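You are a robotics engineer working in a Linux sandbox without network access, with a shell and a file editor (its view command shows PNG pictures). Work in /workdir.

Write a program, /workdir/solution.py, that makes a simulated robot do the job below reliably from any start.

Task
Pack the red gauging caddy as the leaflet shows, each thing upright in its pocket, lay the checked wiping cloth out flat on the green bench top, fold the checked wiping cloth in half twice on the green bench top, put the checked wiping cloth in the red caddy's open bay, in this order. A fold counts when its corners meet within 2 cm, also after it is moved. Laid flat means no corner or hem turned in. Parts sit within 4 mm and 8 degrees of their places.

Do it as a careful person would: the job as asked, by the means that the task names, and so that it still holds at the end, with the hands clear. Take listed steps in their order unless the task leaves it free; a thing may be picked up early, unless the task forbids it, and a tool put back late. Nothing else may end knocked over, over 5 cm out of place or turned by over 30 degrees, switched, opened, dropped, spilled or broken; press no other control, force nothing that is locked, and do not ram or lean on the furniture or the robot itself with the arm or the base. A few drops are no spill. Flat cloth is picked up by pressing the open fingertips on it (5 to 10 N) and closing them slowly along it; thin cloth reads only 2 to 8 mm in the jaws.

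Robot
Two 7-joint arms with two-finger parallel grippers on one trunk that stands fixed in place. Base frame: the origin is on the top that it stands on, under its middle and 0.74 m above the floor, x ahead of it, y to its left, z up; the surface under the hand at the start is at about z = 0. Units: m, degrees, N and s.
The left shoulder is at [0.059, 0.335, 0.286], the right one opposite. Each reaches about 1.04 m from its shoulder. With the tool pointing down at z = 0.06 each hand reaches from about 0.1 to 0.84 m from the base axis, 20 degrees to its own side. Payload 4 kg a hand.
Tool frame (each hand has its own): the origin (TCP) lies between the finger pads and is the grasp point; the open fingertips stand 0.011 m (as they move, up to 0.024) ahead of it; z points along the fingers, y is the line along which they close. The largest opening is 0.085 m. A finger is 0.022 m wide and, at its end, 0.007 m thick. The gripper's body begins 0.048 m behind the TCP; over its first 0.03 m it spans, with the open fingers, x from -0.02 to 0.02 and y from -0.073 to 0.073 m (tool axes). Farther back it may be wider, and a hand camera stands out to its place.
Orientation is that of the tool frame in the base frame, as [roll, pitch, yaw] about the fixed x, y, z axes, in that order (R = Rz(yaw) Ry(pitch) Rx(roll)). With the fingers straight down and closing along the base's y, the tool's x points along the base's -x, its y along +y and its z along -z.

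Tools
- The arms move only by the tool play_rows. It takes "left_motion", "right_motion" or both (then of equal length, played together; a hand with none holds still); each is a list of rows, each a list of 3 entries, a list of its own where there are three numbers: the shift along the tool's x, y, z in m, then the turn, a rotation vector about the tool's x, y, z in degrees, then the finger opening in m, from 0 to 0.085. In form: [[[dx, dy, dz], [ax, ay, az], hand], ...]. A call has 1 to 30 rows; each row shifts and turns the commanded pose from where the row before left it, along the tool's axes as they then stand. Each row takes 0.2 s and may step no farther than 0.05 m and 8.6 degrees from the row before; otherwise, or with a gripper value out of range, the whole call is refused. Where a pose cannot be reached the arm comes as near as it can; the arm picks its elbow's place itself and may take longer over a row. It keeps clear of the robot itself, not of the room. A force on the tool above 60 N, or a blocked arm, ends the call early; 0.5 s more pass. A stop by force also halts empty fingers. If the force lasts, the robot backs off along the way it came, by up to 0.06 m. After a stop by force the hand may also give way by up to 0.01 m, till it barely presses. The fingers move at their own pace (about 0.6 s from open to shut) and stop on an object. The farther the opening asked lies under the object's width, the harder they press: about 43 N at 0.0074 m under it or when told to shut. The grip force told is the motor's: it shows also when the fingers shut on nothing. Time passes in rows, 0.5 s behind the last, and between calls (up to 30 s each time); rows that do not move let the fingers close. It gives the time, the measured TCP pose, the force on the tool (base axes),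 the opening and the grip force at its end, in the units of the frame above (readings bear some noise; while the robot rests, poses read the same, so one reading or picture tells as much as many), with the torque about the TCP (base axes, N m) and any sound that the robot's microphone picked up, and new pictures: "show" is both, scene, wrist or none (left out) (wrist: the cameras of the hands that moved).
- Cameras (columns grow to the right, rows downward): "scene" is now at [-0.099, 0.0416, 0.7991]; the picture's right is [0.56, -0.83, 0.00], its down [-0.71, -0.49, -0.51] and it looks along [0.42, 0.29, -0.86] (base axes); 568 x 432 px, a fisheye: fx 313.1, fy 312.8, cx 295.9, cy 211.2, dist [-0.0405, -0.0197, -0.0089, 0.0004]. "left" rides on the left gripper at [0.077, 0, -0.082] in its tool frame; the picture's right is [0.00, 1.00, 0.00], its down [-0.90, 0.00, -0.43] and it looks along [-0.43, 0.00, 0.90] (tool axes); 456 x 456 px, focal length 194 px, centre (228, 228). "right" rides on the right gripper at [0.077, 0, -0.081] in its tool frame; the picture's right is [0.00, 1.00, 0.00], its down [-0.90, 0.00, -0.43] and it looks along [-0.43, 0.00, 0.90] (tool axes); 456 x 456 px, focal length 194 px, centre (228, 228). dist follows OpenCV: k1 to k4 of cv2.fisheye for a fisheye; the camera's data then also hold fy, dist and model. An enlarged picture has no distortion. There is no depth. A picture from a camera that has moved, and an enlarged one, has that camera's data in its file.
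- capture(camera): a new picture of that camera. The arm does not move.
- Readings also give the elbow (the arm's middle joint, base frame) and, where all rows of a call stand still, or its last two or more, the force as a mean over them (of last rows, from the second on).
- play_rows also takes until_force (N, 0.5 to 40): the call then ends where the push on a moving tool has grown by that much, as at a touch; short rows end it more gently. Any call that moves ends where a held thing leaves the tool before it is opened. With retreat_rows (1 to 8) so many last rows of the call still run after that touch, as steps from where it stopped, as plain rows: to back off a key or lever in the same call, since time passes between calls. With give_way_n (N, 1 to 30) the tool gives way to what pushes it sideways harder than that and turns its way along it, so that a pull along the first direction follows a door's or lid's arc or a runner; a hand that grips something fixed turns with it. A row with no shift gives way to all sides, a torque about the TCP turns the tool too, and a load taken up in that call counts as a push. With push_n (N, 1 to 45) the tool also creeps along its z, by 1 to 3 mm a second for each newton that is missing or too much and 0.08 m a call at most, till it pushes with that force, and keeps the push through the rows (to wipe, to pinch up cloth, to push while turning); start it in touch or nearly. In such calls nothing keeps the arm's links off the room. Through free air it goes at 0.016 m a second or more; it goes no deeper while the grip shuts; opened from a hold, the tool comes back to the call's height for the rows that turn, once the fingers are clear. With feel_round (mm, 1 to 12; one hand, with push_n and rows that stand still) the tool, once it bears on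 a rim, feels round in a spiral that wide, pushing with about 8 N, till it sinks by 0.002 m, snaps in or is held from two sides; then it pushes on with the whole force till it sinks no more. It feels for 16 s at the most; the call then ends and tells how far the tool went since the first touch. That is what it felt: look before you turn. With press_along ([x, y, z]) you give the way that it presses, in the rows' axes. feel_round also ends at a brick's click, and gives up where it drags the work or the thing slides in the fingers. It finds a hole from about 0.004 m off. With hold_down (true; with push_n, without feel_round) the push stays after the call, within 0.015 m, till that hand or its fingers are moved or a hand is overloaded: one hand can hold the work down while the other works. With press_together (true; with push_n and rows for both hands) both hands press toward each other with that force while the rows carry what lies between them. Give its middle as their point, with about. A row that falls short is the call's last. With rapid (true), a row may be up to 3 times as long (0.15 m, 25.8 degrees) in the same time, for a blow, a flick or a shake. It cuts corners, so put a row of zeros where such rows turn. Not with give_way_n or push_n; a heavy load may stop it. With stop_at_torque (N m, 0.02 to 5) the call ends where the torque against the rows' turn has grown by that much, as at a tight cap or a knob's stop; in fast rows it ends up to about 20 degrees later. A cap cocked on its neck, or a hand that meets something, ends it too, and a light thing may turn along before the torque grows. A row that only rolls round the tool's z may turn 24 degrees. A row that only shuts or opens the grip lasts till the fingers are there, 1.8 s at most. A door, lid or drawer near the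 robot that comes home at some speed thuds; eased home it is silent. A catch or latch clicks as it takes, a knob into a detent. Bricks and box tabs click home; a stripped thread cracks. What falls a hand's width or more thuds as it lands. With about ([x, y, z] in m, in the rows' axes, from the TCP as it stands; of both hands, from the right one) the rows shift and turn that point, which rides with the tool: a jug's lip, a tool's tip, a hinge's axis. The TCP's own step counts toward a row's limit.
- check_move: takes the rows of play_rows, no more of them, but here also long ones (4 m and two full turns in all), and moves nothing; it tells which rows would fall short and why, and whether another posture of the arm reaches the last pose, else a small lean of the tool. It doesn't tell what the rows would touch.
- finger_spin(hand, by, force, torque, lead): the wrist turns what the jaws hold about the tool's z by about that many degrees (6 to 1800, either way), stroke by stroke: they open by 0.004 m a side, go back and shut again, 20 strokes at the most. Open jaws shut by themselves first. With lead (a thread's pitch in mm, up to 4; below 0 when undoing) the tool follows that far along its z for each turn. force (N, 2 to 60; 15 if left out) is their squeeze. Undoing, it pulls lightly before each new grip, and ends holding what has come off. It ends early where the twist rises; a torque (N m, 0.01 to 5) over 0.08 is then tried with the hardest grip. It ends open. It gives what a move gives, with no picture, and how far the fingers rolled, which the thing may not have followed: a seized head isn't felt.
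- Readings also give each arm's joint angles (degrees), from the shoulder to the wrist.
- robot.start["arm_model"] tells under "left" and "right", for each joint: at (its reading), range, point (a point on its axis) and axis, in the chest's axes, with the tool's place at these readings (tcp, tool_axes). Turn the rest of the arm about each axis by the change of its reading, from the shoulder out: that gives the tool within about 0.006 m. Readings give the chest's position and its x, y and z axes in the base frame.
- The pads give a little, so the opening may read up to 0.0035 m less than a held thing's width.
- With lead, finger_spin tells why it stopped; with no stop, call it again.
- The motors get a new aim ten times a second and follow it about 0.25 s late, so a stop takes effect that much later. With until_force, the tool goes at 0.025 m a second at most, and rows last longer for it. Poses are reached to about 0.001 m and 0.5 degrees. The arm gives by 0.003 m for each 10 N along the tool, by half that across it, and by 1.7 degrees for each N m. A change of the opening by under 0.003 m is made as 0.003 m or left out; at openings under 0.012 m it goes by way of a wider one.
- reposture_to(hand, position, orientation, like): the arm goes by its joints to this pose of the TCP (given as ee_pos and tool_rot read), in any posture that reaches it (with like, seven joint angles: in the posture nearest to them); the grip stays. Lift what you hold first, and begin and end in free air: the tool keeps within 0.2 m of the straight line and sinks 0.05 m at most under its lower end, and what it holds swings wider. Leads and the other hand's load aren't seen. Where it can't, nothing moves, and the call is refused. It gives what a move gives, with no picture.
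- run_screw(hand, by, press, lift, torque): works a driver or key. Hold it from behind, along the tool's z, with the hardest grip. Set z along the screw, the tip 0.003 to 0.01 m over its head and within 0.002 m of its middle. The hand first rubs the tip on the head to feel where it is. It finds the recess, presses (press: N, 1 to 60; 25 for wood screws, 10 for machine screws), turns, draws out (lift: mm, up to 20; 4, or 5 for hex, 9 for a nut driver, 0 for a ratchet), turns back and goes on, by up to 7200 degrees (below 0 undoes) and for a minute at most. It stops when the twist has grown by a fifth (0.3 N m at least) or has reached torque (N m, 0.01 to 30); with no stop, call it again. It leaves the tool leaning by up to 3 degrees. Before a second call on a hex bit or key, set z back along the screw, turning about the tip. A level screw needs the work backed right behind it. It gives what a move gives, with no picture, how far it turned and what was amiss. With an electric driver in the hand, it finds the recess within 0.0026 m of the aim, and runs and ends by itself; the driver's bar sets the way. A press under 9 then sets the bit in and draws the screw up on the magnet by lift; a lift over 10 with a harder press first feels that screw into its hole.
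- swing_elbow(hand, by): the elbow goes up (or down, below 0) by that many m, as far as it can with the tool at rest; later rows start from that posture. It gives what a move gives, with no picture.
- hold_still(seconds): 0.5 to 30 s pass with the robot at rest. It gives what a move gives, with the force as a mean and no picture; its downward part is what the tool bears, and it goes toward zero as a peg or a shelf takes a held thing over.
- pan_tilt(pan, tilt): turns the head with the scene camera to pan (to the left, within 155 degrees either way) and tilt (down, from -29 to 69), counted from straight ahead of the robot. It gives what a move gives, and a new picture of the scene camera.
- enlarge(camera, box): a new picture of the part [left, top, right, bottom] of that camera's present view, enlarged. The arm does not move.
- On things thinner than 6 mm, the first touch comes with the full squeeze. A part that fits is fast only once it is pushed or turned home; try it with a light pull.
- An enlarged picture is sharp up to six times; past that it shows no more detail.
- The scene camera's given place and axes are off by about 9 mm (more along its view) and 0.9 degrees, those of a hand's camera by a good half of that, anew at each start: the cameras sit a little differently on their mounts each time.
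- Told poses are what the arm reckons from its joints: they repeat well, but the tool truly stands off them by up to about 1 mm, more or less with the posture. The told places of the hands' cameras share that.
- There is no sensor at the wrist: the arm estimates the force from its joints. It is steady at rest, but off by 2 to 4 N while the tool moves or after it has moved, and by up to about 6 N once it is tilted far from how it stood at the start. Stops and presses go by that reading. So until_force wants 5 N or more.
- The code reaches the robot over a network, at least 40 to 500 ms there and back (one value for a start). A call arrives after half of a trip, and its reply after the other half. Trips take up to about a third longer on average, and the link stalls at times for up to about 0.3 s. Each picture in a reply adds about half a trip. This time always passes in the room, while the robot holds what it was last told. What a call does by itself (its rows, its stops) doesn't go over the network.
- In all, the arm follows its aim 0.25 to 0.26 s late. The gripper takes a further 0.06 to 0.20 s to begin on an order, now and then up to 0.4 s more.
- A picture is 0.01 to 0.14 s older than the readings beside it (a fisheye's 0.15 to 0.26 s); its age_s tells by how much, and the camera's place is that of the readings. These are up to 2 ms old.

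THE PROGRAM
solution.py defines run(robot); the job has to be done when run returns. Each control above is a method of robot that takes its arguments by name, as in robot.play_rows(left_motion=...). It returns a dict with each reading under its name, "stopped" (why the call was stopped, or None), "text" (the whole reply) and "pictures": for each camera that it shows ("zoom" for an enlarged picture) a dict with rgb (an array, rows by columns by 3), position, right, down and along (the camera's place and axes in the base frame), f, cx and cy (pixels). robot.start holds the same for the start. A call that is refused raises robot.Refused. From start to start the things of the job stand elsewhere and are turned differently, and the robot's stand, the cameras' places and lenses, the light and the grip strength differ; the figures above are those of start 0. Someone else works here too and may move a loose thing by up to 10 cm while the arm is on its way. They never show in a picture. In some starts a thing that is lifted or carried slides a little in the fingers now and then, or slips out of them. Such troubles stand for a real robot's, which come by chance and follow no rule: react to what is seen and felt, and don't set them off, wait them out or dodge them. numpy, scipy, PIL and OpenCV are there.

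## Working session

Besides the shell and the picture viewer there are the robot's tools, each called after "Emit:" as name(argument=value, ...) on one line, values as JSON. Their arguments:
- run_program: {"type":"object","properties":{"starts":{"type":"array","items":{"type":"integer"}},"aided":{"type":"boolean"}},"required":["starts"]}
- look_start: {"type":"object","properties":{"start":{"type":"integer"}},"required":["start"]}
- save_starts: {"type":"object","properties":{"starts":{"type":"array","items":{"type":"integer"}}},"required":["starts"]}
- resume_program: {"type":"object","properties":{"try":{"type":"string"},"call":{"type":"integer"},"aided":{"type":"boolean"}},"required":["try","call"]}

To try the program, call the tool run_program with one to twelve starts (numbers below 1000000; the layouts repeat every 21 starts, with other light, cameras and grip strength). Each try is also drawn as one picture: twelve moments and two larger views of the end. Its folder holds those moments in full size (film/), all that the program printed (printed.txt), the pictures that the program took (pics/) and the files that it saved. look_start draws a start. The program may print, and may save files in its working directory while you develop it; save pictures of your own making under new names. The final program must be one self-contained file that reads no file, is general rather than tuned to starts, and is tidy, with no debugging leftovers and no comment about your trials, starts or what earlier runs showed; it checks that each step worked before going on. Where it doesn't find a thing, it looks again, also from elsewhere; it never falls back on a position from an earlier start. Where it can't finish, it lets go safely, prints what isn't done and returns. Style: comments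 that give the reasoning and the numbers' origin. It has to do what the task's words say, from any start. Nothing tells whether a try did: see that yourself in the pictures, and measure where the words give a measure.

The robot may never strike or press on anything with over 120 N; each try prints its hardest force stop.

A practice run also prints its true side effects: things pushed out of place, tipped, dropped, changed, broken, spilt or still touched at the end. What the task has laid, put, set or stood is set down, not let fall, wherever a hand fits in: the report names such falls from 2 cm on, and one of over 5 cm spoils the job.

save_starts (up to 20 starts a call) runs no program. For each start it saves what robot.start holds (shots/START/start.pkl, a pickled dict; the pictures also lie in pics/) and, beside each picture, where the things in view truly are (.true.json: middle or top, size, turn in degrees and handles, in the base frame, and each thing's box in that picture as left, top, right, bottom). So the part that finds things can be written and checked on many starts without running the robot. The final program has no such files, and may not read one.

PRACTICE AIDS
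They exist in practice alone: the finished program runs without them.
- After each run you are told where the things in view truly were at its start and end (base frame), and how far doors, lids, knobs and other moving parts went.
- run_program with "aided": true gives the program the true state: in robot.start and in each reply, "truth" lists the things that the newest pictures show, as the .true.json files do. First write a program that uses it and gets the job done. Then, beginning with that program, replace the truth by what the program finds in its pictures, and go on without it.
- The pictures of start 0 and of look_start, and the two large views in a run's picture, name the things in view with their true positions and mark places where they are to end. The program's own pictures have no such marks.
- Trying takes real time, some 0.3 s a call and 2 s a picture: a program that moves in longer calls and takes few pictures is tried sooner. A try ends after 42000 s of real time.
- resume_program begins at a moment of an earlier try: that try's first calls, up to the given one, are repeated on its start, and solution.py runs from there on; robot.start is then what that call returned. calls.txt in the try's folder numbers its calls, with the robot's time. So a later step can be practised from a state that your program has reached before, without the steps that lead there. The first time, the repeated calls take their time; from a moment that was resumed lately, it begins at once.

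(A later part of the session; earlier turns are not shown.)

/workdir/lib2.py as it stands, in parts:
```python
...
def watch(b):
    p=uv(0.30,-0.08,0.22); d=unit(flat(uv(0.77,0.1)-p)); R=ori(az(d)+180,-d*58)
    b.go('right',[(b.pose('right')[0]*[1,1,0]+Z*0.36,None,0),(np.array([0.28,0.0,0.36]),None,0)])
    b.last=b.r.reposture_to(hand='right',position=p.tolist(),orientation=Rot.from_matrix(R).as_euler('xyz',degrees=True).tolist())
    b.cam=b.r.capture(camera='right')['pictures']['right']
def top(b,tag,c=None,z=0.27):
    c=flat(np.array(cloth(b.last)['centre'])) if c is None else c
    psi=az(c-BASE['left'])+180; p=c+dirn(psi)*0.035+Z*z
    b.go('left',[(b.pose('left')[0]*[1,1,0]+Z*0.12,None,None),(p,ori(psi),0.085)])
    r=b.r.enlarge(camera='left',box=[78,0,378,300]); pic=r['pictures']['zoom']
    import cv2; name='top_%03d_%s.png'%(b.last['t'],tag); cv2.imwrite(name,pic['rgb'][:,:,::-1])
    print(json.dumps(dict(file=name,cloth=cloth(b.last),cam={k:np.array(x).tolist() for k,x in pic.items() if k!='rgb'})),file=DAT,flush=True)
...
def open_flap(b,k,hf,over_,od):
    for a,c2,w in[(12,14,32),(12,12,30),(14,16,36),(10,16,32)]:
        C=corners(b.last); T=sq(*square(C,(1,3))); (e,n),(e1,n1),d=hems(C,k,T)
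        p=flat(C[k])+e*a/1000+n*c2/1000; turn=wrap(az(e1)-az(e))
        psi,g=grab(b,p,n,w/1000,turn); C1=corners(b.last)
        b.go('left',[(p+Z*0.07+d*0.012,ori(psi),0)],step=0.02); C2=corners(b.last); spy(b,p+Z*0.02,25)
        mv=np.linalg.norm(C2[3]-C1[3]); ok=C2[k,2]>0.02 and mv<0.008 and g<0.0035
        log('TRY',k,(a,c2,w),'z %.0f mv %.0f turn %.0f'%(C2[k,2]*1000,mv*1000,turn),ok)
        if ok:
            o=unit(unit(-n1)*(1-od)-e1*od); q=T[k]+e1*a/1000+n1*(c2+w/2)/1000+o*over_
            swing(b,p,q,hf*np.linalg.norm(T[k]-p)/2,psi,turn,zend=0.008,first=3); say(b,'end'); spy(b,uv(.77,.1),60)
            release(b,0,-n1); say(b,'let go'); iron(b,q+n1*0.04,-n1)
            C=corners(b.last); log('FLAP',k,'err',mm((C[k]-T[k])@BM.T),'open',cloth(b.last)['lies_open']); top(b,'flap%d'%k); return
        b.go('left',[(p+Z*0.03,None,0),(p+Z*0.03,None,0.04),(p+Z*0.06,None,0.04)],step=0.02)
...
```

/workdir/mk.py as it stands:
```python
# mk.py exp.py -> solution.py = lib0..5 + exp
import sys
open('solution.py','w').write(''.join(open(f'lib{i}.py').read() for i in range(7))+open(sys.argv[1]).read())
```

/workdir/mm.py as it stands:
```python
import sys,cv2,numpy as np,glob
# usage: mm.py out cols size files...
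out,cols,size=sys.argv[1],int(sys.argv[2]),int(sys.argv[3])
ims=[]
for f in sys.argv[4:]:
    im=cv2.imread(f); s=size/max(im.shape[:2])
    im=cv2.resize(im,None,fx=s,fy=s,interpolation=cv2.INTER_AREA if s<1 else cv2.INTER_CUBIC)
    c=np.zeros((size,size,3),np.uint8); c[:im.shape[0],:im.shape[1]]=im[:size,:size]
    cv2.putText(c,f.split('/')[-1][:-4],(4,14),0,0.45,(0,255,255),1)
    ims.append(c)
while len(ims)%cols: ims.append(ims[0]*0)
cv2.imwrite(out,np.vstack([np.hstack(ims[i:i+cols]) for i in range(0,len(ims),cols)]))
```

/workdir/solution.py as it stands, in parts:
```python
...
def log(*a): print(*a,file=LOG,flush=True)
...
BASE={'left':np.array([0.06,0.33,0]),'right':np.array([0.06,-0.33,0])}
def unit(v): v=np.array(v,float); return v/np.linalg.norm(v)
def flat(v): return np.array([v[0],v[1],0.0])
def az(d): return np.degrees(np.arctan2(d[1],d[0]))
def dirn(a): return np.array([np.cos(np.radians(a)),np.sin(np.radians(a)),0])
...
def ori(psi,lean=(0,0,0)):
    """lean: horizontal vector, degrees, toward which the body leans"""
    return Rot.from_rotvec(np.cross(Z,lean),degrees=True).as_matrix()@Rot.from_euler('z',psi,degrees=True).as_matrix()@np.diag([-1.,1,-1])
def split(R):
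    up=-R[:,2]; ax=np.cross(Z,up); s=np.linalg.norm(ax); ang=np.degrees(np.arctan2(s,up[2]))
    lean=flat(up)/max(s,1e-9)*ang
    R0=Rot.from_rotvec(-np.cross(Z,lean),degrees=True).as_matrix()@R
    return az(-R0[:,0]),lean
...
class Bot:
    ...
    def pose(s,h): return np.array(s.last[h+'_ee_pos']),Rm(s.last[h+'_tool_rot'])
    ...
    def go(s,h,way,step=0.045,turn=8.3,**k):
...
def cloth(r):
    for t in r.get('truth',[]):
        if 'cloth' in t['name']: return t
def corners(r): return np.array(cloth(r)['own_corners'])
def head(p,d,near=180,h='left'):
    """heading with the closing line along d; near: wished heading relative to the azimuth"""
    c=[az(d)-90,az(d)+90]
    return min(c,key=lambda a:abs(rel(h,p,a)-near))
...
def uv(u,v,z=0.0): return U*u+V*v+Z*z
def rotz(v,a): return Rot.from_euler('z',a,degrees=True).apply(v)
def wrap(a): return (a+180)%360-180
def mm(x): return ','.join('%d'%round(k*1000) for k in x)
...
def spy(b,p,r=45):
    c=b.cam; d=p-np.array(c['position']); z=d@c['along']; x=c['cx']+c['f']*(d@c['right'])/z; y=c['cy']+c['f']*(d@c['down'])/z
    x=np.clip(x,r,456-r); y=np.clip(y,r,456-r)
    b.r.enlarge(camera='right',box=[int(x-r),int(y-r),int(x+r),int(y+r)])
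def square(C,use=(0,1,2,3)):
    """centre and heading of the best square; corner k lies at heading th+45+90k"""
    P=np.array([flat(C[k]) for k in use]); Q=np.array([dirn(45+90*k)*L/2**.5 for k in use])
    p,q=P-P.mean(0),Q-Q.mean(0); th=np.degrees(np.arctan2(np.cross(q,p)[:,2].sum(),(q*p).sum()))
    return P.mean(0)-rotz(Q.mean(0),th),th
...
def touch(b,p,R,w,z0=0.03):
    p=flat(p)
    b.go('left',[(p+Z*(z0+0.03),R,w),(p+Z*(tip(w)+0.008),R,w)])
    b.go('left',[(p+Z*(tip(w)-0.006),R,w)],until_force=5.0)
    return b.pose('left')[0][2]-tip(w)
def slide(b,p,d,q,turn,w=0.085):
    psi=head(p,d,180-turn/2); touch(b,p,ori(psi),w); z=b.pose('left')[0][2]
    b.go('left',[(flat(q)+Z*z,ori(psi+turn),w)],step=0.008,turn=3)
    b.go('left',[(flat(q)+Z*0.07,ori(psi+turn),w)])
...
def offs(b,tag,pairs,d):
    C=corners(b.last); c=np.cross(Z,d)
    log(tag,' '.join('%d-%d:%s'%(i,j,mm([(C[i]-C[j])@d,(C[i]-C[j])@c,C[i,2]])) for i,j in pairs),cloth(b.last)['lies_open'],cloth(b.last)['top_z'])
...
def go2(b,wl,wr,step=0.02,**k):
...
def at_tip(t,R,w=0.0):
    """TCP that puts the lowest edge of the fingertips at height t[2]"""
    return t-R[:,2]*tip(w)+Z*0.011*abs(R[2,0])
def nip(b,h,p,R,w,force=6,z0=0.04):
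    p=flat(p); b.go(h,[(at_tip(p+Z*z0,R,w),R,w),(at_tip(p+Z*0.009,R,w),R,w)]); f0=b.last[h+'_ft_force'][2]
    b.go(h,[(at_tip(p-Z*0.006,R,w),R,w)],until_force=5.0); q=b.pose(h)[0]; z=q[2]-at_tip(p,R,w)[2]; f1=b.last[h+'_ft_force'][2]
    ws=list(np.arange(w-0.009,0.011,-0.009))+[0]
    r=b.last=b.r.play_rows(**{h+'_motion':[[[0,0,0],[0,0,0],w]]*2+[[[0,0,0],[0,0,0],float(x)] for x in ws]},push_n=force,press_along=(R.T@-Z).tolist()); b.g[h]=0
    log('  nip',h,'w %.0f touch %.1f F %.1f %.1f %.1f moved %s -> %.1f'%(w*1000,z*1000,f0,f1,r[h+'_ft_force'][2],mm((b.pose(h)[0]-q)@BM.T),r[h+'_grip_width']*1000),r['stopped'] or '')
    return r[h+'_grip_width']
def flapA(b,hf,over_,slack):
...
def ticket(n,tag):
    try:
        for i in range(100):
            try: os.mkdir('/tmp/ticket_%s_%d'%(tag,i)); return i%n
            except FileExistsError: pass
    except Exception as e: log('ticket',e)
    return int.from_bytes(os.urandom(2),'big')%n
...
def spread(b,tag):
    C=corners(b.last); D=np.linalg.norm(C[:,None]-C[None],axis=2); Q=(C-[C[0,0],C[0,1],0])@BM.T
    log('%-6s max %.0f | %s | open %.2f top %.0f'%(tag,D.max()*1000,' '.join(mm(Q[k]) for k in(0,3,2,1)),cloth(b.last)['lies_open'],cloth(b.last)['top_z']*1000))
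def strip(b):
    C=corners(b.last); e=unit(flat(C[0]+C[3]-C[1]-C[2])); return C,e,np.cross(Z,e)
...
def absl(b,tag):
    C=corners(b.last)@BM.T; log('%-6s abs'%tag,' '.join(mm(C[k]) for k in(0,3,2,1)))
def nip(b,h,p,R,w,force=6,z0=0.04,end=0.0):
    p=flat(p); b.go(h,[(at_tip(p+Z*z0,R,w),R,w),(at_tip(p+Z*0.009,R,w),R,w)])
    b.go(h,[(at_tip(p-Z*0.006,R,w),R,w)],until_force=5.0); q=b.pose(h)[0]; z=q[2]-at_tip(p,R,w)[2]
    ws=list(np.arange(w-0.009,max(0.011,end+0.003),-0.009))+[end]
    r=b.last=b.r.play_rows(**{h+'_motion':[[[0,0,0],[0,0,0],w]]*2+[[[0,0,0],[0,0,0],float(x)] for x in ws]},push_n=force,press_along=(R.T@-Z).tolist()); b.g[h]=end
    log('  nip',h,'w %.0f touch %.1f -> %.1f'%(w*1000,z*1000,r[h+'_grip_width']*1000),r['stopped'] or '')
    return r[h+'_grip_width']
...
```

View /tmp/m.png

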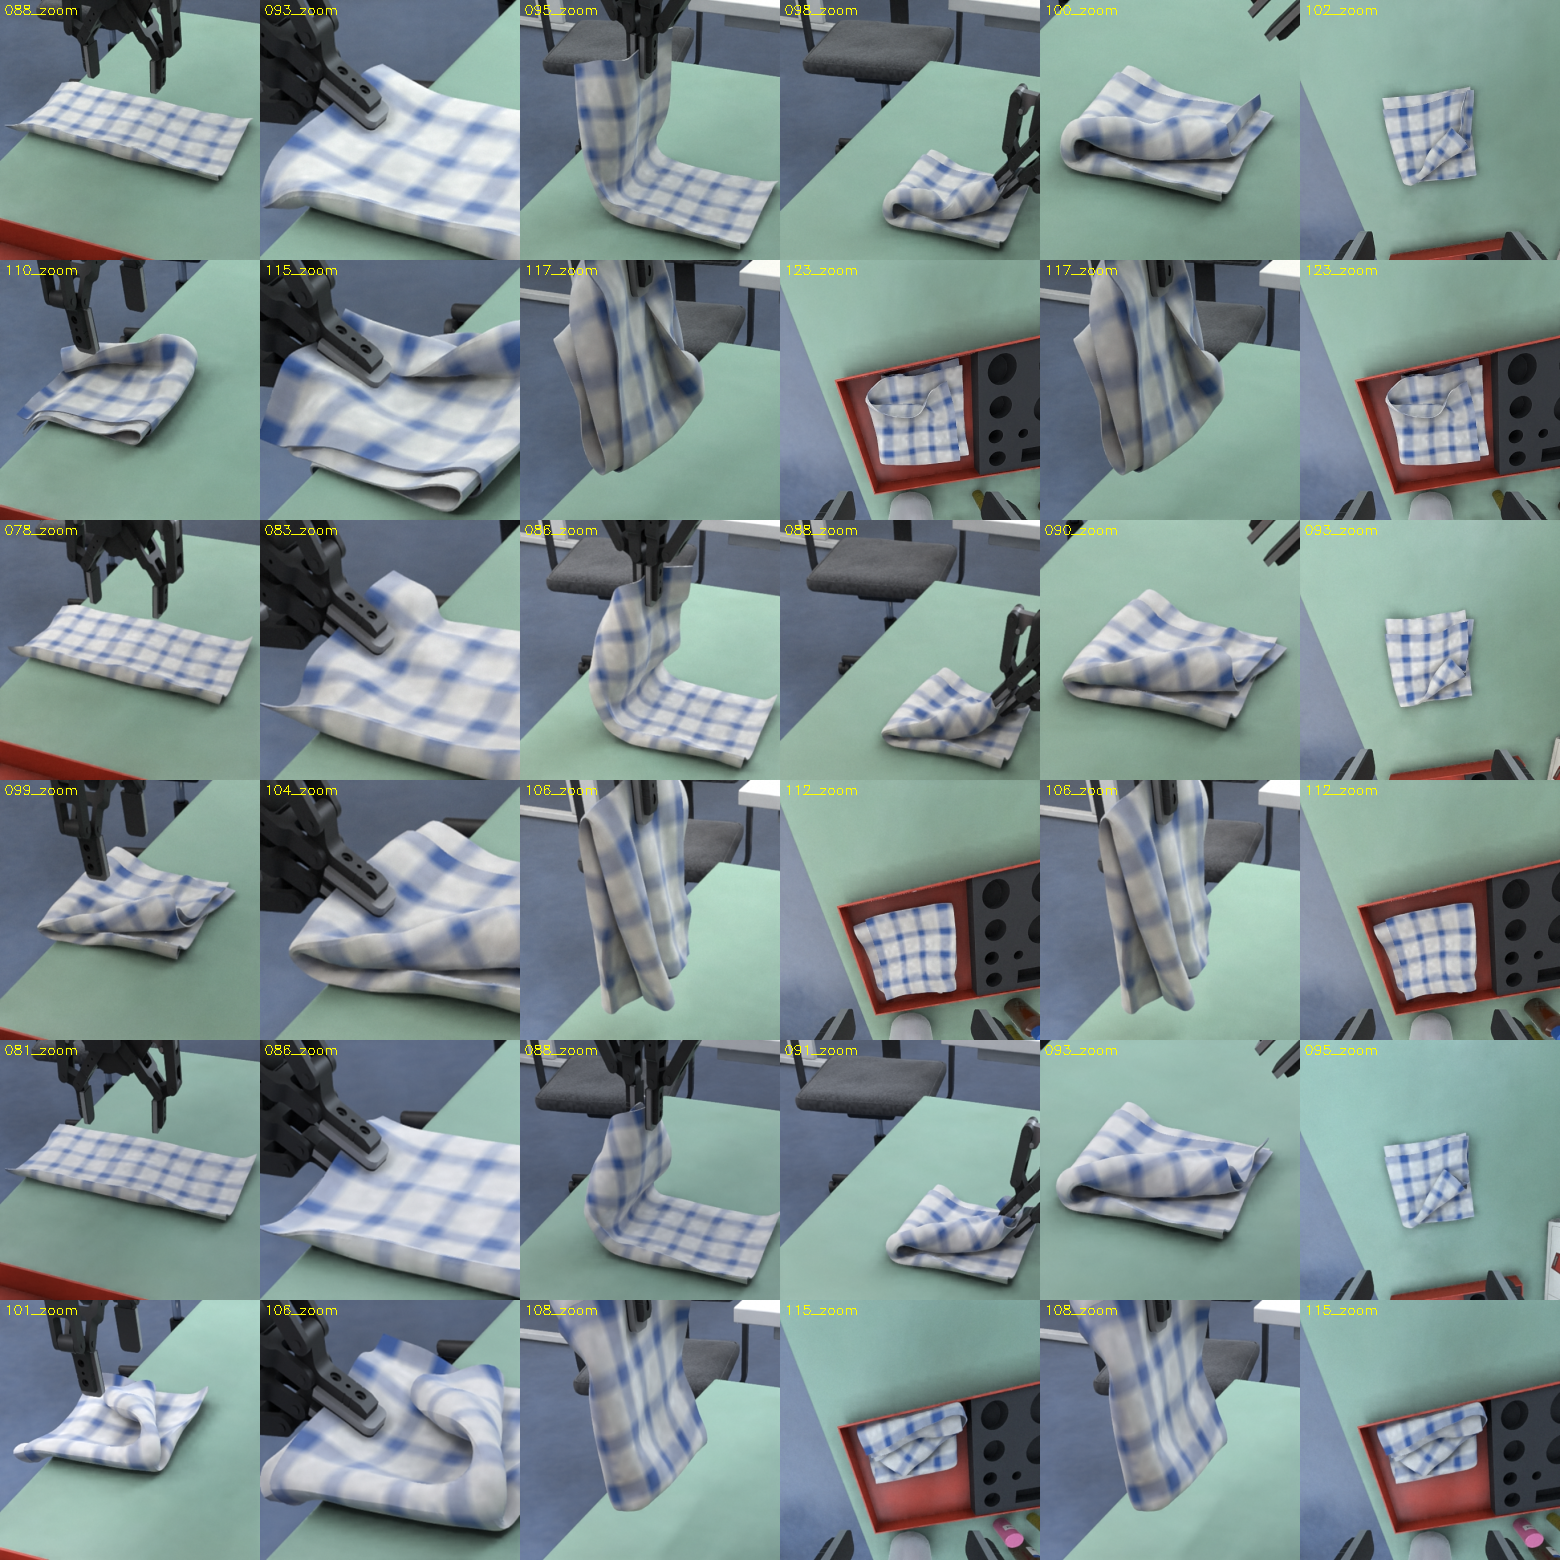

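```bash
cd /workdir
python - <<'E'
import pickle,numpy as np
s=pickle.load(open('/workdir/shots/4/start.pkl','rb'))
print(s.keys())
import pprint; pprint.pprint(s['arm_model'],width=200)
E
python mm.py /tmp/m.png 6 260 $(for s in 1 10 12; do ls runs/019_start$s/pics/*zoom.png | tail -10 | head -6; done); which gcc cc clang
```

```text
dict_keys(['stopped', 'text', 't', 'left_ee_pos', 'left_tool_rot', 'left_ft_force', 'left_wrist_torque', 'left_grip_width', 'left_gripper_force', 'left_joint angles', 'left_elbow', 'right_ee_pos', 'right_tool_rot', 'right_ft_force', 'right_wrist_torque', 'right_grip_width', 'right_gripper_force', 'right_joint angles', 'right_elbow', 'chest position', 'chest axes', 'head pan, tilt', 'pictures', 'arm_model'])
{'left': {'at': [-31.96, 21.41, 12.62, 82.1, -4.72, 76.99, -135.23],
          'axis': [[0.0, 0.0, -1.0], [-0.5293, 0.8484, 0.0], [0.3098, 0.1932, 0.931], [-0.6891, 0.7203, 0.0798], [0.6915, 0.6864, -0.225], [-0.7046, 0.7097, -0.0003], [0.0004, -0.0001, -1.0]],
          'point': [[0.06, 0.33, -0.1283], [0.0572, 0.3346, 0.0], [0.1189, 0.3806, 0.1959], [0.1885, 0.4167, 0.3912], [0.337, 0.5552, 0.3438], [0.4104, 0.6278, 0.32], [0.4106, 0.6276, 0.1525]],
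          'range': [[-175.0, 175.0], [-126.0, 126.0], [-175.0, 175.0], [2.0, 145.0], [-175.0, 175.0], [-117.0, 117.0], [-175.0, 175.0]],
          'slides': [False, False, False, False, False, False, False],
          'tcp': [0.4106, 0.6276, 0.0105],
          'tool_axes': [[-1.0, -0.0005, -0.0004], [-0.0005, 1.0, -0.0001], [0.0004, -0.0001, -1.0]]},
 'right': {'at': [46.29, 38.48, -0.28, 62.37, 0.15, 79.26, 133.51],
           'axis': [[0.0, 0.0, 1.0], [-0.7228, 0.691, 0.0], [-0.43, -0.4498, -0.7828], [-0.7255, 0.6882, 0.0031], [-0.6755, -0.7129, 0.1882], [-0.7258, 0.6879, 0.0005], [0.0016, 0.001, 1.0]],
           'point': [[0.06, -0.33, -0.1283], [0.0639, -0.3337, 0.0], [0.159, -0.2435, 0.1647], [0.2448, -0.1445, 0.3294], [0.381, 0.0085, 0.2902], [0.4524, 0.0841, 0.2703], [0.452, 0.0841, 0.1028]],
           'range': [[-175.0, 175.0], [-126.0, 126.0], [-175.0, 175.0], [2.0, 145.0], [-175.0, 175.0], [-117.0, 117.0], [-175.0, 175.0]],
           'slides': [False, False, False, False, False, False, False],
           'tcp': [0.4518, 0.084, -0.0392],
           'tool_axes': [[-1.0, -0.0008, 0.0016], [-0.0008, 1.0, -0.001], [-0.0016, -0.001, -1.0]]}}which: no gcc in (/usr/local/sbin:/usr/local/bin:/usr/sbin:/usr/bin:/sbin:/bin)
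which: no cc in (/usr/local/sbin:/usr/local/bin:/usr/sbin:/usr/bin:/sbin:/bin)
which: no clang in (/usr/local/sbin:/usr/local/bin:/usr/sbin:/usr/bin:/sbin:/bin)
```

View /tmp/m.png

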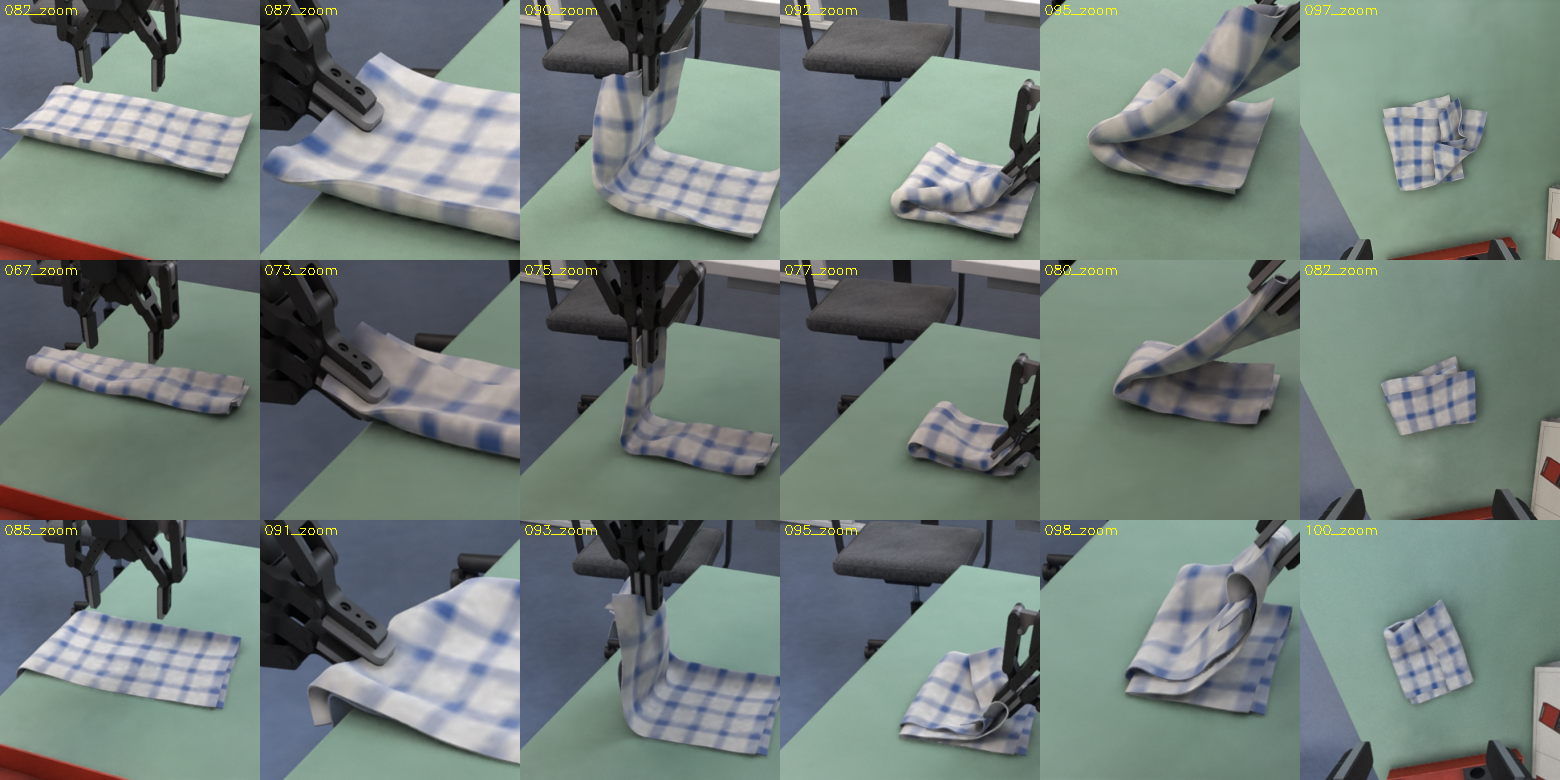

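```bash
cd /workdir && cat > kin.py <<'E'
import pickle,numpy as np
from scipy.spatial.transform import Rotation as Rot
np.set_printoptions(precision=3,suppress=True,linewidth=200)
S=pickle.load(open('/workdir/shots/4/start.pkl','rb')); BM=np.array([[1,1,0],[-1,1,0],[0,0,2**.5]])/2**.5
def fk(h,q):
    m=S['arm_model'][h]; R=np.eye(3); t=np.array(S['chest position']); P=[];A=[]
    for a,p,q0,qi in zip(m['axis'],m['point'],m['at'],q):
        a=np.array(a);p=np.array(p); P.append(R@p+t); A.append(R@a)
        Q=Rot.from_rotvec(a/np.linalg.norm(a)*np.radians(qi-q0)).as_matrix(); t=t+R@(p-Q@p); R=R@Q
    return np.array(P),np.array(A),R@m['tcp']+t,R@np.array(m['tool_axes']).T
if __name__=='__main__':
    for h,q in [('right',[80.3,66.0,52.4,46.0,-46.8,43.9,-0.1]),('right',[78.0,90.0,64.0,2.0,-40.3,55.6,-38.2]),('left',[-42.7,64.8,-11.9,49.7,11.7,66.4,-12.5]),('right',[68.7,60.0,12.6,46.1,2.6,37.4,-21.6]),('right',[78.7,80.9,21.7,12.5,1.0,40,0]),('right',[49.4,68.9,-54.8,43.5,-101.0,-54.4,130.8])]:
        P,A,t,R=fk(h,q); print(h,'elbow',P[3]@BM.T,'wrist',P[5]@BM.T,'dist',np.linalg.norm(P[5]-P[1]).round(3),'tcp',t@BM.T,'z',R[:,2]@BM.T,'x',R[:,0]@BM.T)
E
python kin.py; grep -n SHORT runs/019_start{0,4,6,9,10,11}/log.txt | grep right | cut -c1-200 | head -20; head -c 1500 runs/019_start4/printed.txt; ls runs/019_start4 runs/019_start4/film
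```

```text
right elbow [ 0.129 -0.059  0.452] wrist [ 0.44  -0.053  0.41 ] dist 0.68 tcp [ 0.636 -0.052  0.171] z [ 0.633  0.003 -0.774] x [0.774 0.002 0.633]
right elbow [ 0.167 -0.054  0.28 ] wrist [0.434 0.111 0.269] dist 0.735 tcp [0.634 0.112 0.033] z [ 0.645  0.003 -0.764] x [0.764 0.009 0.645]
left elbow [0.656 0.181 0.466] wrist [0.937 0.114 0.342] dist 0.668 tcp [0.937 0.113 0.032] z [ 0.    -0.001 -1.   ] x [1.    0.006 0.   ]
right elbow [ 0.145 -0.134  0.495] wrist [ 0.437 -0.053  0.411] dist 0.678 tcp [ 0.632 -0.05   0.171] z [ 0.629  0.01  -0.777] x [0.777 0.013 0.629]
right elbow [ 0.158 -0.05   0.35 ] wrist [0.429 0.108 0.334] dist 0.731 tcp [0.666 0.153 0.139] z [ 0.765  0.145 -0.627] x [0.446 0.583 0.679]
right elbow [ 0.199 -0.254  0.442] wrist [ 0.44  -0.055  0.413] dist 0.682 tcp [ 0.638 -0.052  0.174] z [ 0.637  0.008 -0.771] x [0.771 0.006 0.637]
runs/019_start0/log.txt:18:right SHORT2 0,-2,-8 [76.5, 64.2, 44.0, 45.4, -40.7, 41.6, 1.8]
runs/019_start4/log.txt:18:right SHORT2 0,0,-8 [80.3, 66.0, 52.4, 46.0, -46.8, 43.9, -0.1]
runs/019_start4/log.txt:21:right SHORT2 -2,-1,-52 [78.0, 90.0, 64.0, 2.0, -40.3, 55.6, -38.2]
runs/019_start6/log.txt:18:right SHORT2 0,0,-9 [68.7, 60.0, 12.6, 46.1, 2.6, 37.4, -21.6]
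runs/019_start6/log.txt:21:right SHORT at [0.3663 0.5224 0.0967] err [-0.0121  0.0516 -0.0988] q [78.7, 80.9, 21.7, 12.5, 1.0, 53.3, -36.7]
runs/019_start9/log.txt:18:right SHORT2 -1,-1,-8 [78.8, 63.9, 46.2, 47.6, -41.0, 41.2, 0.1]
runs/019_start10/log.txt:16:right SHORT2 -1,12,-2 [72.4, 66.1, 37.2, 35.8, -32.2, 45.2, -2.3]
runs/019_start10/log.txt:19:right SHORT2 10,-111,106 [75.8, 69.7, 38.1, 36.2, -32.0, 41.0, -5.9]
runs/019_start10/log.txt:21:right SHORT at [0.381  0.5323 0.0865] err [-0.0188  0.0559 -0.109 ] q [75.6, 85.8, 45.4, 2.0, -27.0, 56.5, -29.1]
runs/019_start11/log.txt:18:right SHORT2 0,-1,-7 [49.4, 68.9, -54.8, 43.5, -101.0, -54.4, 130.8]
runs/019_start11/log.txt:21:right SHORT2 -1,-2,-51 [76.5, 91.7, -54.6, 1.2, -100.8, -54.7, 139.7]
runs/019_start4:
calls.txt
data.jsonl
film
film.png
log.txt
pics
printed.txt
solution.py
top_164_f2.png
top_207_bay.png

runs/019_start4/film:
00_0s.png
01_16s.png
02_36s.png
03_50s.png
04_62s.png
05_80s.png
06_93s.png
07_118s.png
08_135s.png
09_152s.png
10_187s.png
11_208s.png
```

```bash
cd /workdir && grep -E "TRY|FLA|PLOUGH|nip|hang  " runs/019_start7/log.txt | head -16| cut -c1-110; grep -E "TRY|FLA|PLOUGH|nip|hang  |STOP|SHORT" runs/019_start13/log.txt | head -12 | cut -c1-110; python mm.py /tmp/m.png 5 310 $(ls runs/019_start7/pics/*zoom.png | head -5) $(ls runs/019_start13/pics/*zoom.png | head -3) runs/019_start13/film/05* runs/019_start13/film/06*
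```

```text
TRY 2 (12, 14, 32) g 2.3 z 31 mv 2 True
FLAP 2 err -63,7,18 open 0.89
TRY 0 (12, 14, 32) z 44 mv 0 turn -73 False
TRY 0 (12, 12, 30) z 44 mv 0 turn -68 False
TRY 0 (14, 16, 36) z 44 mv 1 turn -63 True
FLAP 0 err 3,6,14 open 0.88
FLAT m 800,75,0 th -4 short 32,23,3,11 z 14,1,17,1 0.88 0.035
FLAT m 789,88,0 th 2 short 37,22,7,7 z 8,1,18,1 0.89 0.033
FLAT m 789,88,0 th 2 short 37,22,7,6 z 8,1,18,1 0.89 0.033
FLAT m 788,88,0 th 2 short 37,22,7,6 z 8,1,17,1 0.89 0.033
  nip left w 38 touch 2.3 -> 0.0 
  nip right w 38 touch 0.1 -> 0.0 
hang   abs 959,229,15 952,-59,1 643,-71,17 660,244,1
hang   max 351 | 0,0,10 270,-164,1 23,-350,13 30,-177,1 | open 0.58 top 37
TRY 2 (12, 14, 32) g 2.4 z 32 mv 1 True
FLAP 2 err -48,14,13 open 0.89
TRY 0 (12, 14, 32) z 44 mv 0 turn -75 True
FLAP 0 err 69,-21,13 open 0.96
FLAT m 811,76,0 th -17 short -1,9,-5,13 z 13,1,12,1 0.96 0.018
FLAT m 794,78,0 th -11 short 1,4,0,5 z 12,1,13,1 0.97 0.013
FLAT m 792,86,0 th -7 short -2,10,-4,11 z 13,1,12,1 0.96 0.014
FLAT m 792,86,0 th -6 short 0,6,-3,7 z 12,1,13,1 0.97 0.013
  nip left w 38 touch 1.5 -> 2.4 
right SHORT at [0.3915 0.4681 0.1956] err [ 0.0156 -0.0545  0.0801] q [88.7, 71.7, 68.2, 31.7, -46.7, 57.3, -2
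right SHORT at [0.3906 0.4684 0.1956] err [ 0.014  -0.0547  0.1621] q [88.7, 71.7, 68.1, 31.8, -46.7, 57.2, -2
  nip right w 38 touch 171.1 -> 0.0 
```

View /tmp/m.png

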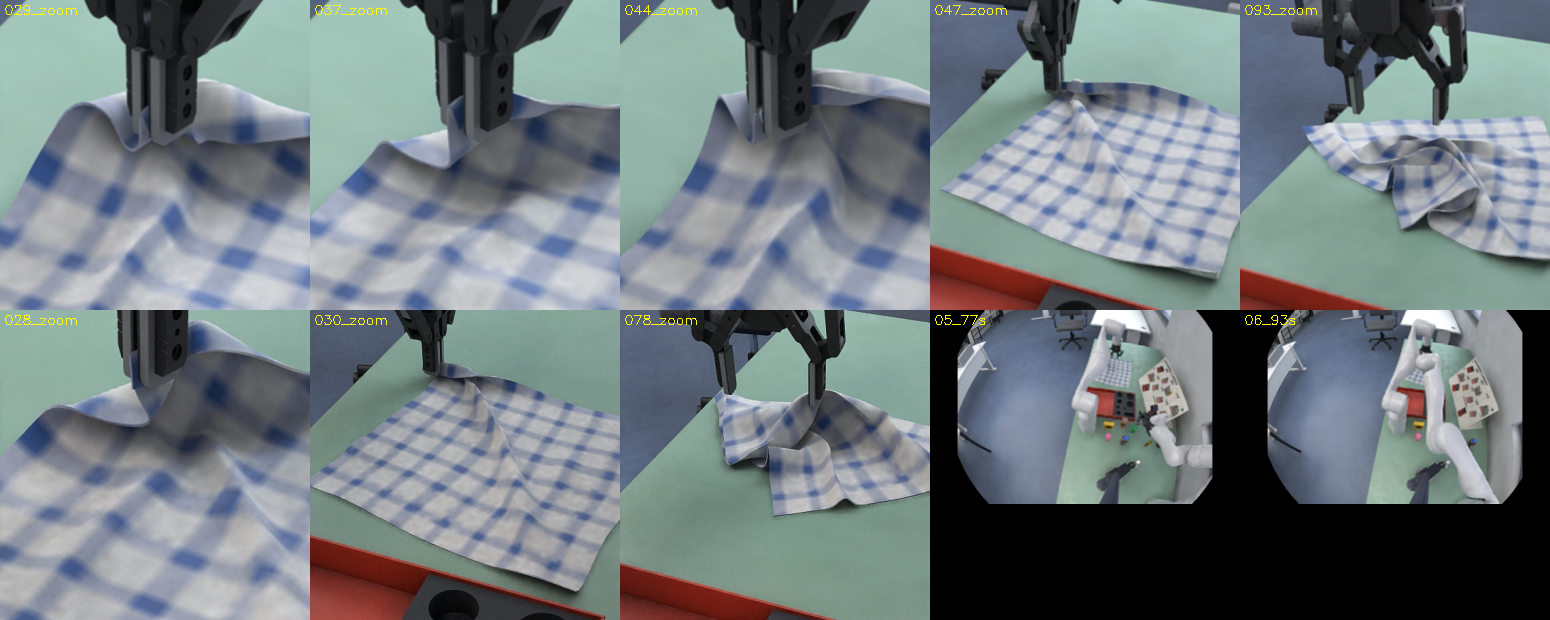

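```bash
cd /workdir && sed -i 's/and mv<0.008 and g<0.0035/and mv<0.008 and g<0.006/' lib2.py && cat > lib6.py <<'E'
EDGE=0.28
class Abort(Exception): pass
def need(ok,why):
    if not ok: log('ABORT',why); raise Abort(why)
SH={'left':BASE['left']+Z*0.286,'right':BASE['right']+Z*0.286}
def wdist(h,p,R): return np.linalg.norm(p-R[:,2]*0.31-SH[h])
def pre(b):
    watch(b); b.Rspy=b.pose('right')[1]
    C=corners(b.last); m,th=square(C,(1,3))
    slide(b,m,flat(C[3]-C[1]),uv(0.80,0.09),np.clip(1.3*(45+12-th),-35,25))
    flapA(b,0.65,0.03,0.006); open_flap(b,0,0.8,0.01,0.5)
    place(b,uv(0.785,0.098),56); need(cloth(b.last)['lies_open']>0.94,'not flat')
    mountain1(b,0.038,42)
def place(b,M,TH):
    for i in range(5):
        C=corners(b.last); m,th=square(C); log('FLAT m',mm(m@BM.T),'th %.0f'%(th-45),'short',mm([L/2**.5-np.linalg.norm(flat(C[k])-m) for k in range(4)]),'z',mm(C[:,2]),cloth(b.last)['lies_open'],cloth(b.last)['top_z'])
        err=TH-th; off=(M-dirn(TH)*0.142)-(m-dirn(th)*0.142)
        if i==4 or abs(off@U)<0.008 and abs(off@V)<0.014 and abs(err)<5: return
        d=unit(M-m); o=d*min(0.05,np.linalg.norm(M-m))
        slide2(b,m+o,np.cross(Z,d),[(M+rotz(o,err),err+np.clip(err*1.2,-12,12))])
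def slide2(b,p,d,legs,w=0.085,F=7,z0=0.03):
    psi=head(p,d,180-legs[-1][1]/2); touch(b,p,ori(psi),w,z0); z=b.pose('left')[0][2]
    b.go('left',[(flat(q)+Z*z,ori(psi+a),w) for q,a in legs],step=0.010,turn=5,push_n=F)
    p,R=b.pose('left'); b.go('left',[(p+Z*0.055,R,w)])
def mountain1(b,w,lean):
    C=corners(b.last); m,th=square(C); e=dirn(th); d=np.cross(Z,e)
    pl,pr=m+e*(L/2-0.014),m-e*(L/2-0.016); RL,RR=ori(th+180,-e*18),ori(th+180,-e*lean)
    s0=0.0
    while wdist('right',at_tip(pr+d*(0.03+s0),RR),RR)>0.708 and s0>-0.03: s0-=0.005
    log('  M1 pr',mm(pr@BM.T),'s0',s0,'wrist %.3f'%wdist('right',at_tip(pr+d*(0.03+s0),RR),RR)); need(s0>-0.03,'reach')
    need(nip(b,'left',pl,RL,w)>0.0012,'left pinch')
    b.go('right',[(at_tip(pr-d*0.05-e*0.04+Z*0.17,RR),RR,w),(at_tip(pr+Z*0.09,RR),RR,w)]); need(nip(b,'right',pr,RR,w)>0.0012,'right pinch')
    def both(path,g=0.0,**k): go2(b,[(at_tip(pl-e*0.001+d*(s+s0*(z>0.05 or s>0))+Z*z,RL),RL,g) for s,z in path],[(at_tip(pr+e*0.001+d*(s+s0*(z>0.05 or s>0))+Z*z,RR),RR,g) for s,z in path],**k)
    both([(-0.01,0.04),(-0.06,0.11),(-0.11,0.155),(-0.135,0.155)]); absl(b,'hang')
    both([(-0.13,0.14),(-0.09,0.12),(-0.04,0.08),(0.01,0.035),(0.03,0.008)],step=0.012)
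    both([(0.03,0.008),(0.03,0.008),(0.03,0.06)],0.03); offs(b,'M1',[(2,1),(3,0)],-d)
    b.go('right',[(at_tip(pr-d*0.02-e*0.05+Z*0.17,RR),RR,0)]); b.go('right',[(uv(0.30,-0.08,0.22),b.Rspy,0)]); b.cam=b.r.capture(camera='right')['pictures']['right']
    C=corners(b.last); need(np.linalg.norm(C[0]-C[3])<0.05 and np.linalg.norm(C[1]-C[2])<0.05,'fold 1')
def turn_strip(b,M,TH):
    for i in range(4):
        C,e,d=strip(b); m=flat(C.mean(0))+d*0.08; err=wrap(TH-az(e)); fix=[0,3] if TH<0 else [1,2]
        if i: m=flat(C[fix].mean(0))+d*0.08+e*L/2*(-1 if TH<0 else 1)
        log('STRIP off',mm((m-M)@BM.T),'err %.0f'%err,'len %.0f'%(np.linalg.norm(C[0]+C[3]-C[1]-C[2])*500)); offs(b,'  ',[(2,1),(3,0)],-d)
        if abs(err)<5 and abs((m-M)@V)<0.004 and abs((m-M)@U)<0.02: return
        need(i<3,'strip not placed')
        if i==0: a=err+np.clip(err,-3,3); slide2(b,m,e,[(M-V*0.05,a),(M,a)])
        else: slide2(b,m,e,[(M,err+np.clip(err*0.5,-4,4))])
        spy(b,M,60)
def faces(b,t,e,down=10,w=0.06,pics=True):
    R=ori(head(t,e,180),-e*(90-down)); c=t-R[:,2]*0.024; s=c-e*0.035; need(wdist('left',s,R)<0.715,'face reach')
    p=b.pose('left')[0]
    b.go('left',[(flat(p)*0.3+flat(s)*0.7+Z*0.10,R,w),(s+Z*0.05,R,w),(s,R,w),(s-Z*0.004,R,w)]); b.go('left',[(c-Z*0.004,R,w)],step=0.02)
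    if pics: spy(b,t,25)
    b.go('left',[(c-Z*0.002,R,0.04),(c,R,0.02)]+[(c,R,0)]*4)
    log('  faces %.1f'%(b.last['left_grip_width']*1000),'F',b.last['left_ft_force']); need(0.001<b.last['left_grip_width']<0.015,'faces')
    return split(R)[0]
RISE=[[(.004,.018,40),(.016,.035,70),(.038,.052,95),(.07,.078,105),(.10,.103,108)],
      [(.005,.016,45),(.020,.030,85),(.045,.045,115),(.08,.072,122),(.108,.10,120)],
      [(.002,.018,45),(.010,.038,80),(.028,.060,100),(.055,.087,105),(.09,.112,108)]]
def fold2(b,k,h=0.92,p1=120,aim=0.0,a=0.083):
    C,e,d=strip(b); fix=[0,3]
    if e@V>0: e=-e; fix=[1,2]
    far=flat(C[fix].mean(0))+d*a; t=far+e*(EDGE+0.005-far@V)/(e@V)+Z*0.002
    g=L-np.linalg.norm(flat(t-far)); log('  held length %.0f'%(g*1000)); absl(b,'strip')
    psi=faces(b,t,e); absl(b,'held')
    C=corners(b.last); q=flat(C[fix].mean(0))+d*a-e*(g-aim); r=np.linalg.norm(flat(q-t))/2; n=unit(flat(q-t))
    def at(x,z,p): R=ori(psi,e*(p-90)); return (flat(t)+n*x+Z*z-R[:,2]*0.024,R,0)
    P=RISE[k]; b.go('left',[at(*x) for x in P[:3]],step=0.015); spy(b,t+e*0.06+Z*0.04,45)
    b.go('left',[at(*x) for x in P[3:]]+[at(r,h*r+0.004,P[-1][2])],step=0.015); spy(b,t+e*0.12+Z*0.06,50); absl(b,'apex')
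    b.go('left',[at(r+r*np.sin(x),h*r*np.cos(x)+0.004+0.014*np.sin(x),P[-1][2]+(p1-P[-1][2])*x/1.571) for x in np.radians([15,30,45,60,75,90])],step=0.015); spread(b,'end'); spy(b,q-e*0.04,40)
    draw(b); spread(b,'F2'); absl(b,'F2'); spy(b,q-e*0.05,40)
    return e,d
def draw(b,w=0.038,back=0.045):
    p,R=b.pose('left'); b.go('left',[(p,R,w),(p,R,w),(p,R,w),(p-R[:,2]*back,R,w),(p-R[:,2]*back+Z*0.04,R,w)],step=0.015)
def stow4(b,e,d,kind,k,path,over=0.032):
    """kind 0: by the second spine, 1: by the long hems, 2: by the short hems"""
    C=corners(b.last); need(np.linalg.norm(C[:,None]-C[None],axis=2).max()<0.07,'fold 2'); m=flat(C.mean(0))+d*0.080-e*0.078
    out=[-e,-d,e][kind]; turn=wrap(az(V)-az(out)); a=turn+np.clip(turn,-3,3); u0=0.74
    M=uv(u0,EDGE+over-0.08); slide2(b,m,d if kind!=1 else e,[(uv(u0,0.15),a),(M,a)],z0=0.05); spread(b,'slid'); absl(b,'slid'); spy(b,M,45)
    if kind: log('  over %.0f'%((corners(b.last).mean(0)@V-EDGE)*1000))
    t=uv(u0,EDGE+0.005,0.004); psi=faces(b,t,-V,w=0.065); spread(b,'held')
    def at(p,psi,lean): R=ori(psi,lean); return (p-R[:,2]*0.024,R,0)
    b.go('left',[at(flat(t)-V*x+Z*z,psi,V*(90-min(p,[90,80][k]))) for x,z,p in RISE[2]+[(0.125,0.15,90),(0.135,0.19,90)]],step=0.015); spread(b,'hang'); spy(b,uv(u0,.15,.12),50)
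    v=0.146; psi=135; g=over-0.005; ue=0.535-g; H=0.16-g
    b.go('left',[at(uv(.62,v,.195),psi,U*5),at(uv(.50,v,.195),psi,U*15),at(uv(.395,v,.185),psi,U*22)],step=0.025); spread(b,'over'); absl(b,'over')
    P=[[(.39,H+.01),(.398,H-.012),(.43,H-.04),(.47,.05),(ue,.016)],
       [(.39,H+.01),(.395,H-.005),(.42,H-.02),(.465,.08),(ue-.008,.05),(ue,.016)]][path]
    b.go('left',[at(uv(u,v,z),psi,U*(22-8*i/(len(P)-1))) for i,(u,z) in enumerate(P)],step=0.012); spread(b,'down'); log('F',b.last['left_ft_force'])
    p,R=b.pose('left'); q=p+Z*0.004-U*0.006; b.go('left',[(p,R,0.025),(q,R,0.04),(q,R,0.04),(q+Z*0.03,R,0.04),(q+Z*0.08,R,0.04)],step=0.012)
    spread(b,'BAY'); absl(b,'BAY'); log('outline',[mm(np.array(c)@BM.T) for c in cloth(b.last)['corners']])
    top(b,'bay',uv(0.50,0.146),0.22)
E
cat > e12.py <<'E'
def run(robot):
    global top,L
    L=0.316; T=top; top=lambda *a,**k:None
    b=Bot(robot); v=ticket(12,'e12'); cw=v%2==0; k=(v//2)%3; kind=[1,1,2,1][v//3]; path=(v//2)%2
    log('VAR cw',cw,'rise',k,'kind',kind,'path',path)
    try:
        pre(b); top=T
        turn_strip(b,uv(0.765,EDGE+(0.031 if cw else 0.031)-0.158),-45 if cw else 135)
        e,d=fold2(b,k); top(b,'f2'); stow4(b,e,d,kind,v//6,path)
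    except Abort: T(b,'abort')
E
python mk.py e12.py; python -c "import ast;ast.parse(open('/workdir/solution.py').read())"
```

```text
(no output)
```

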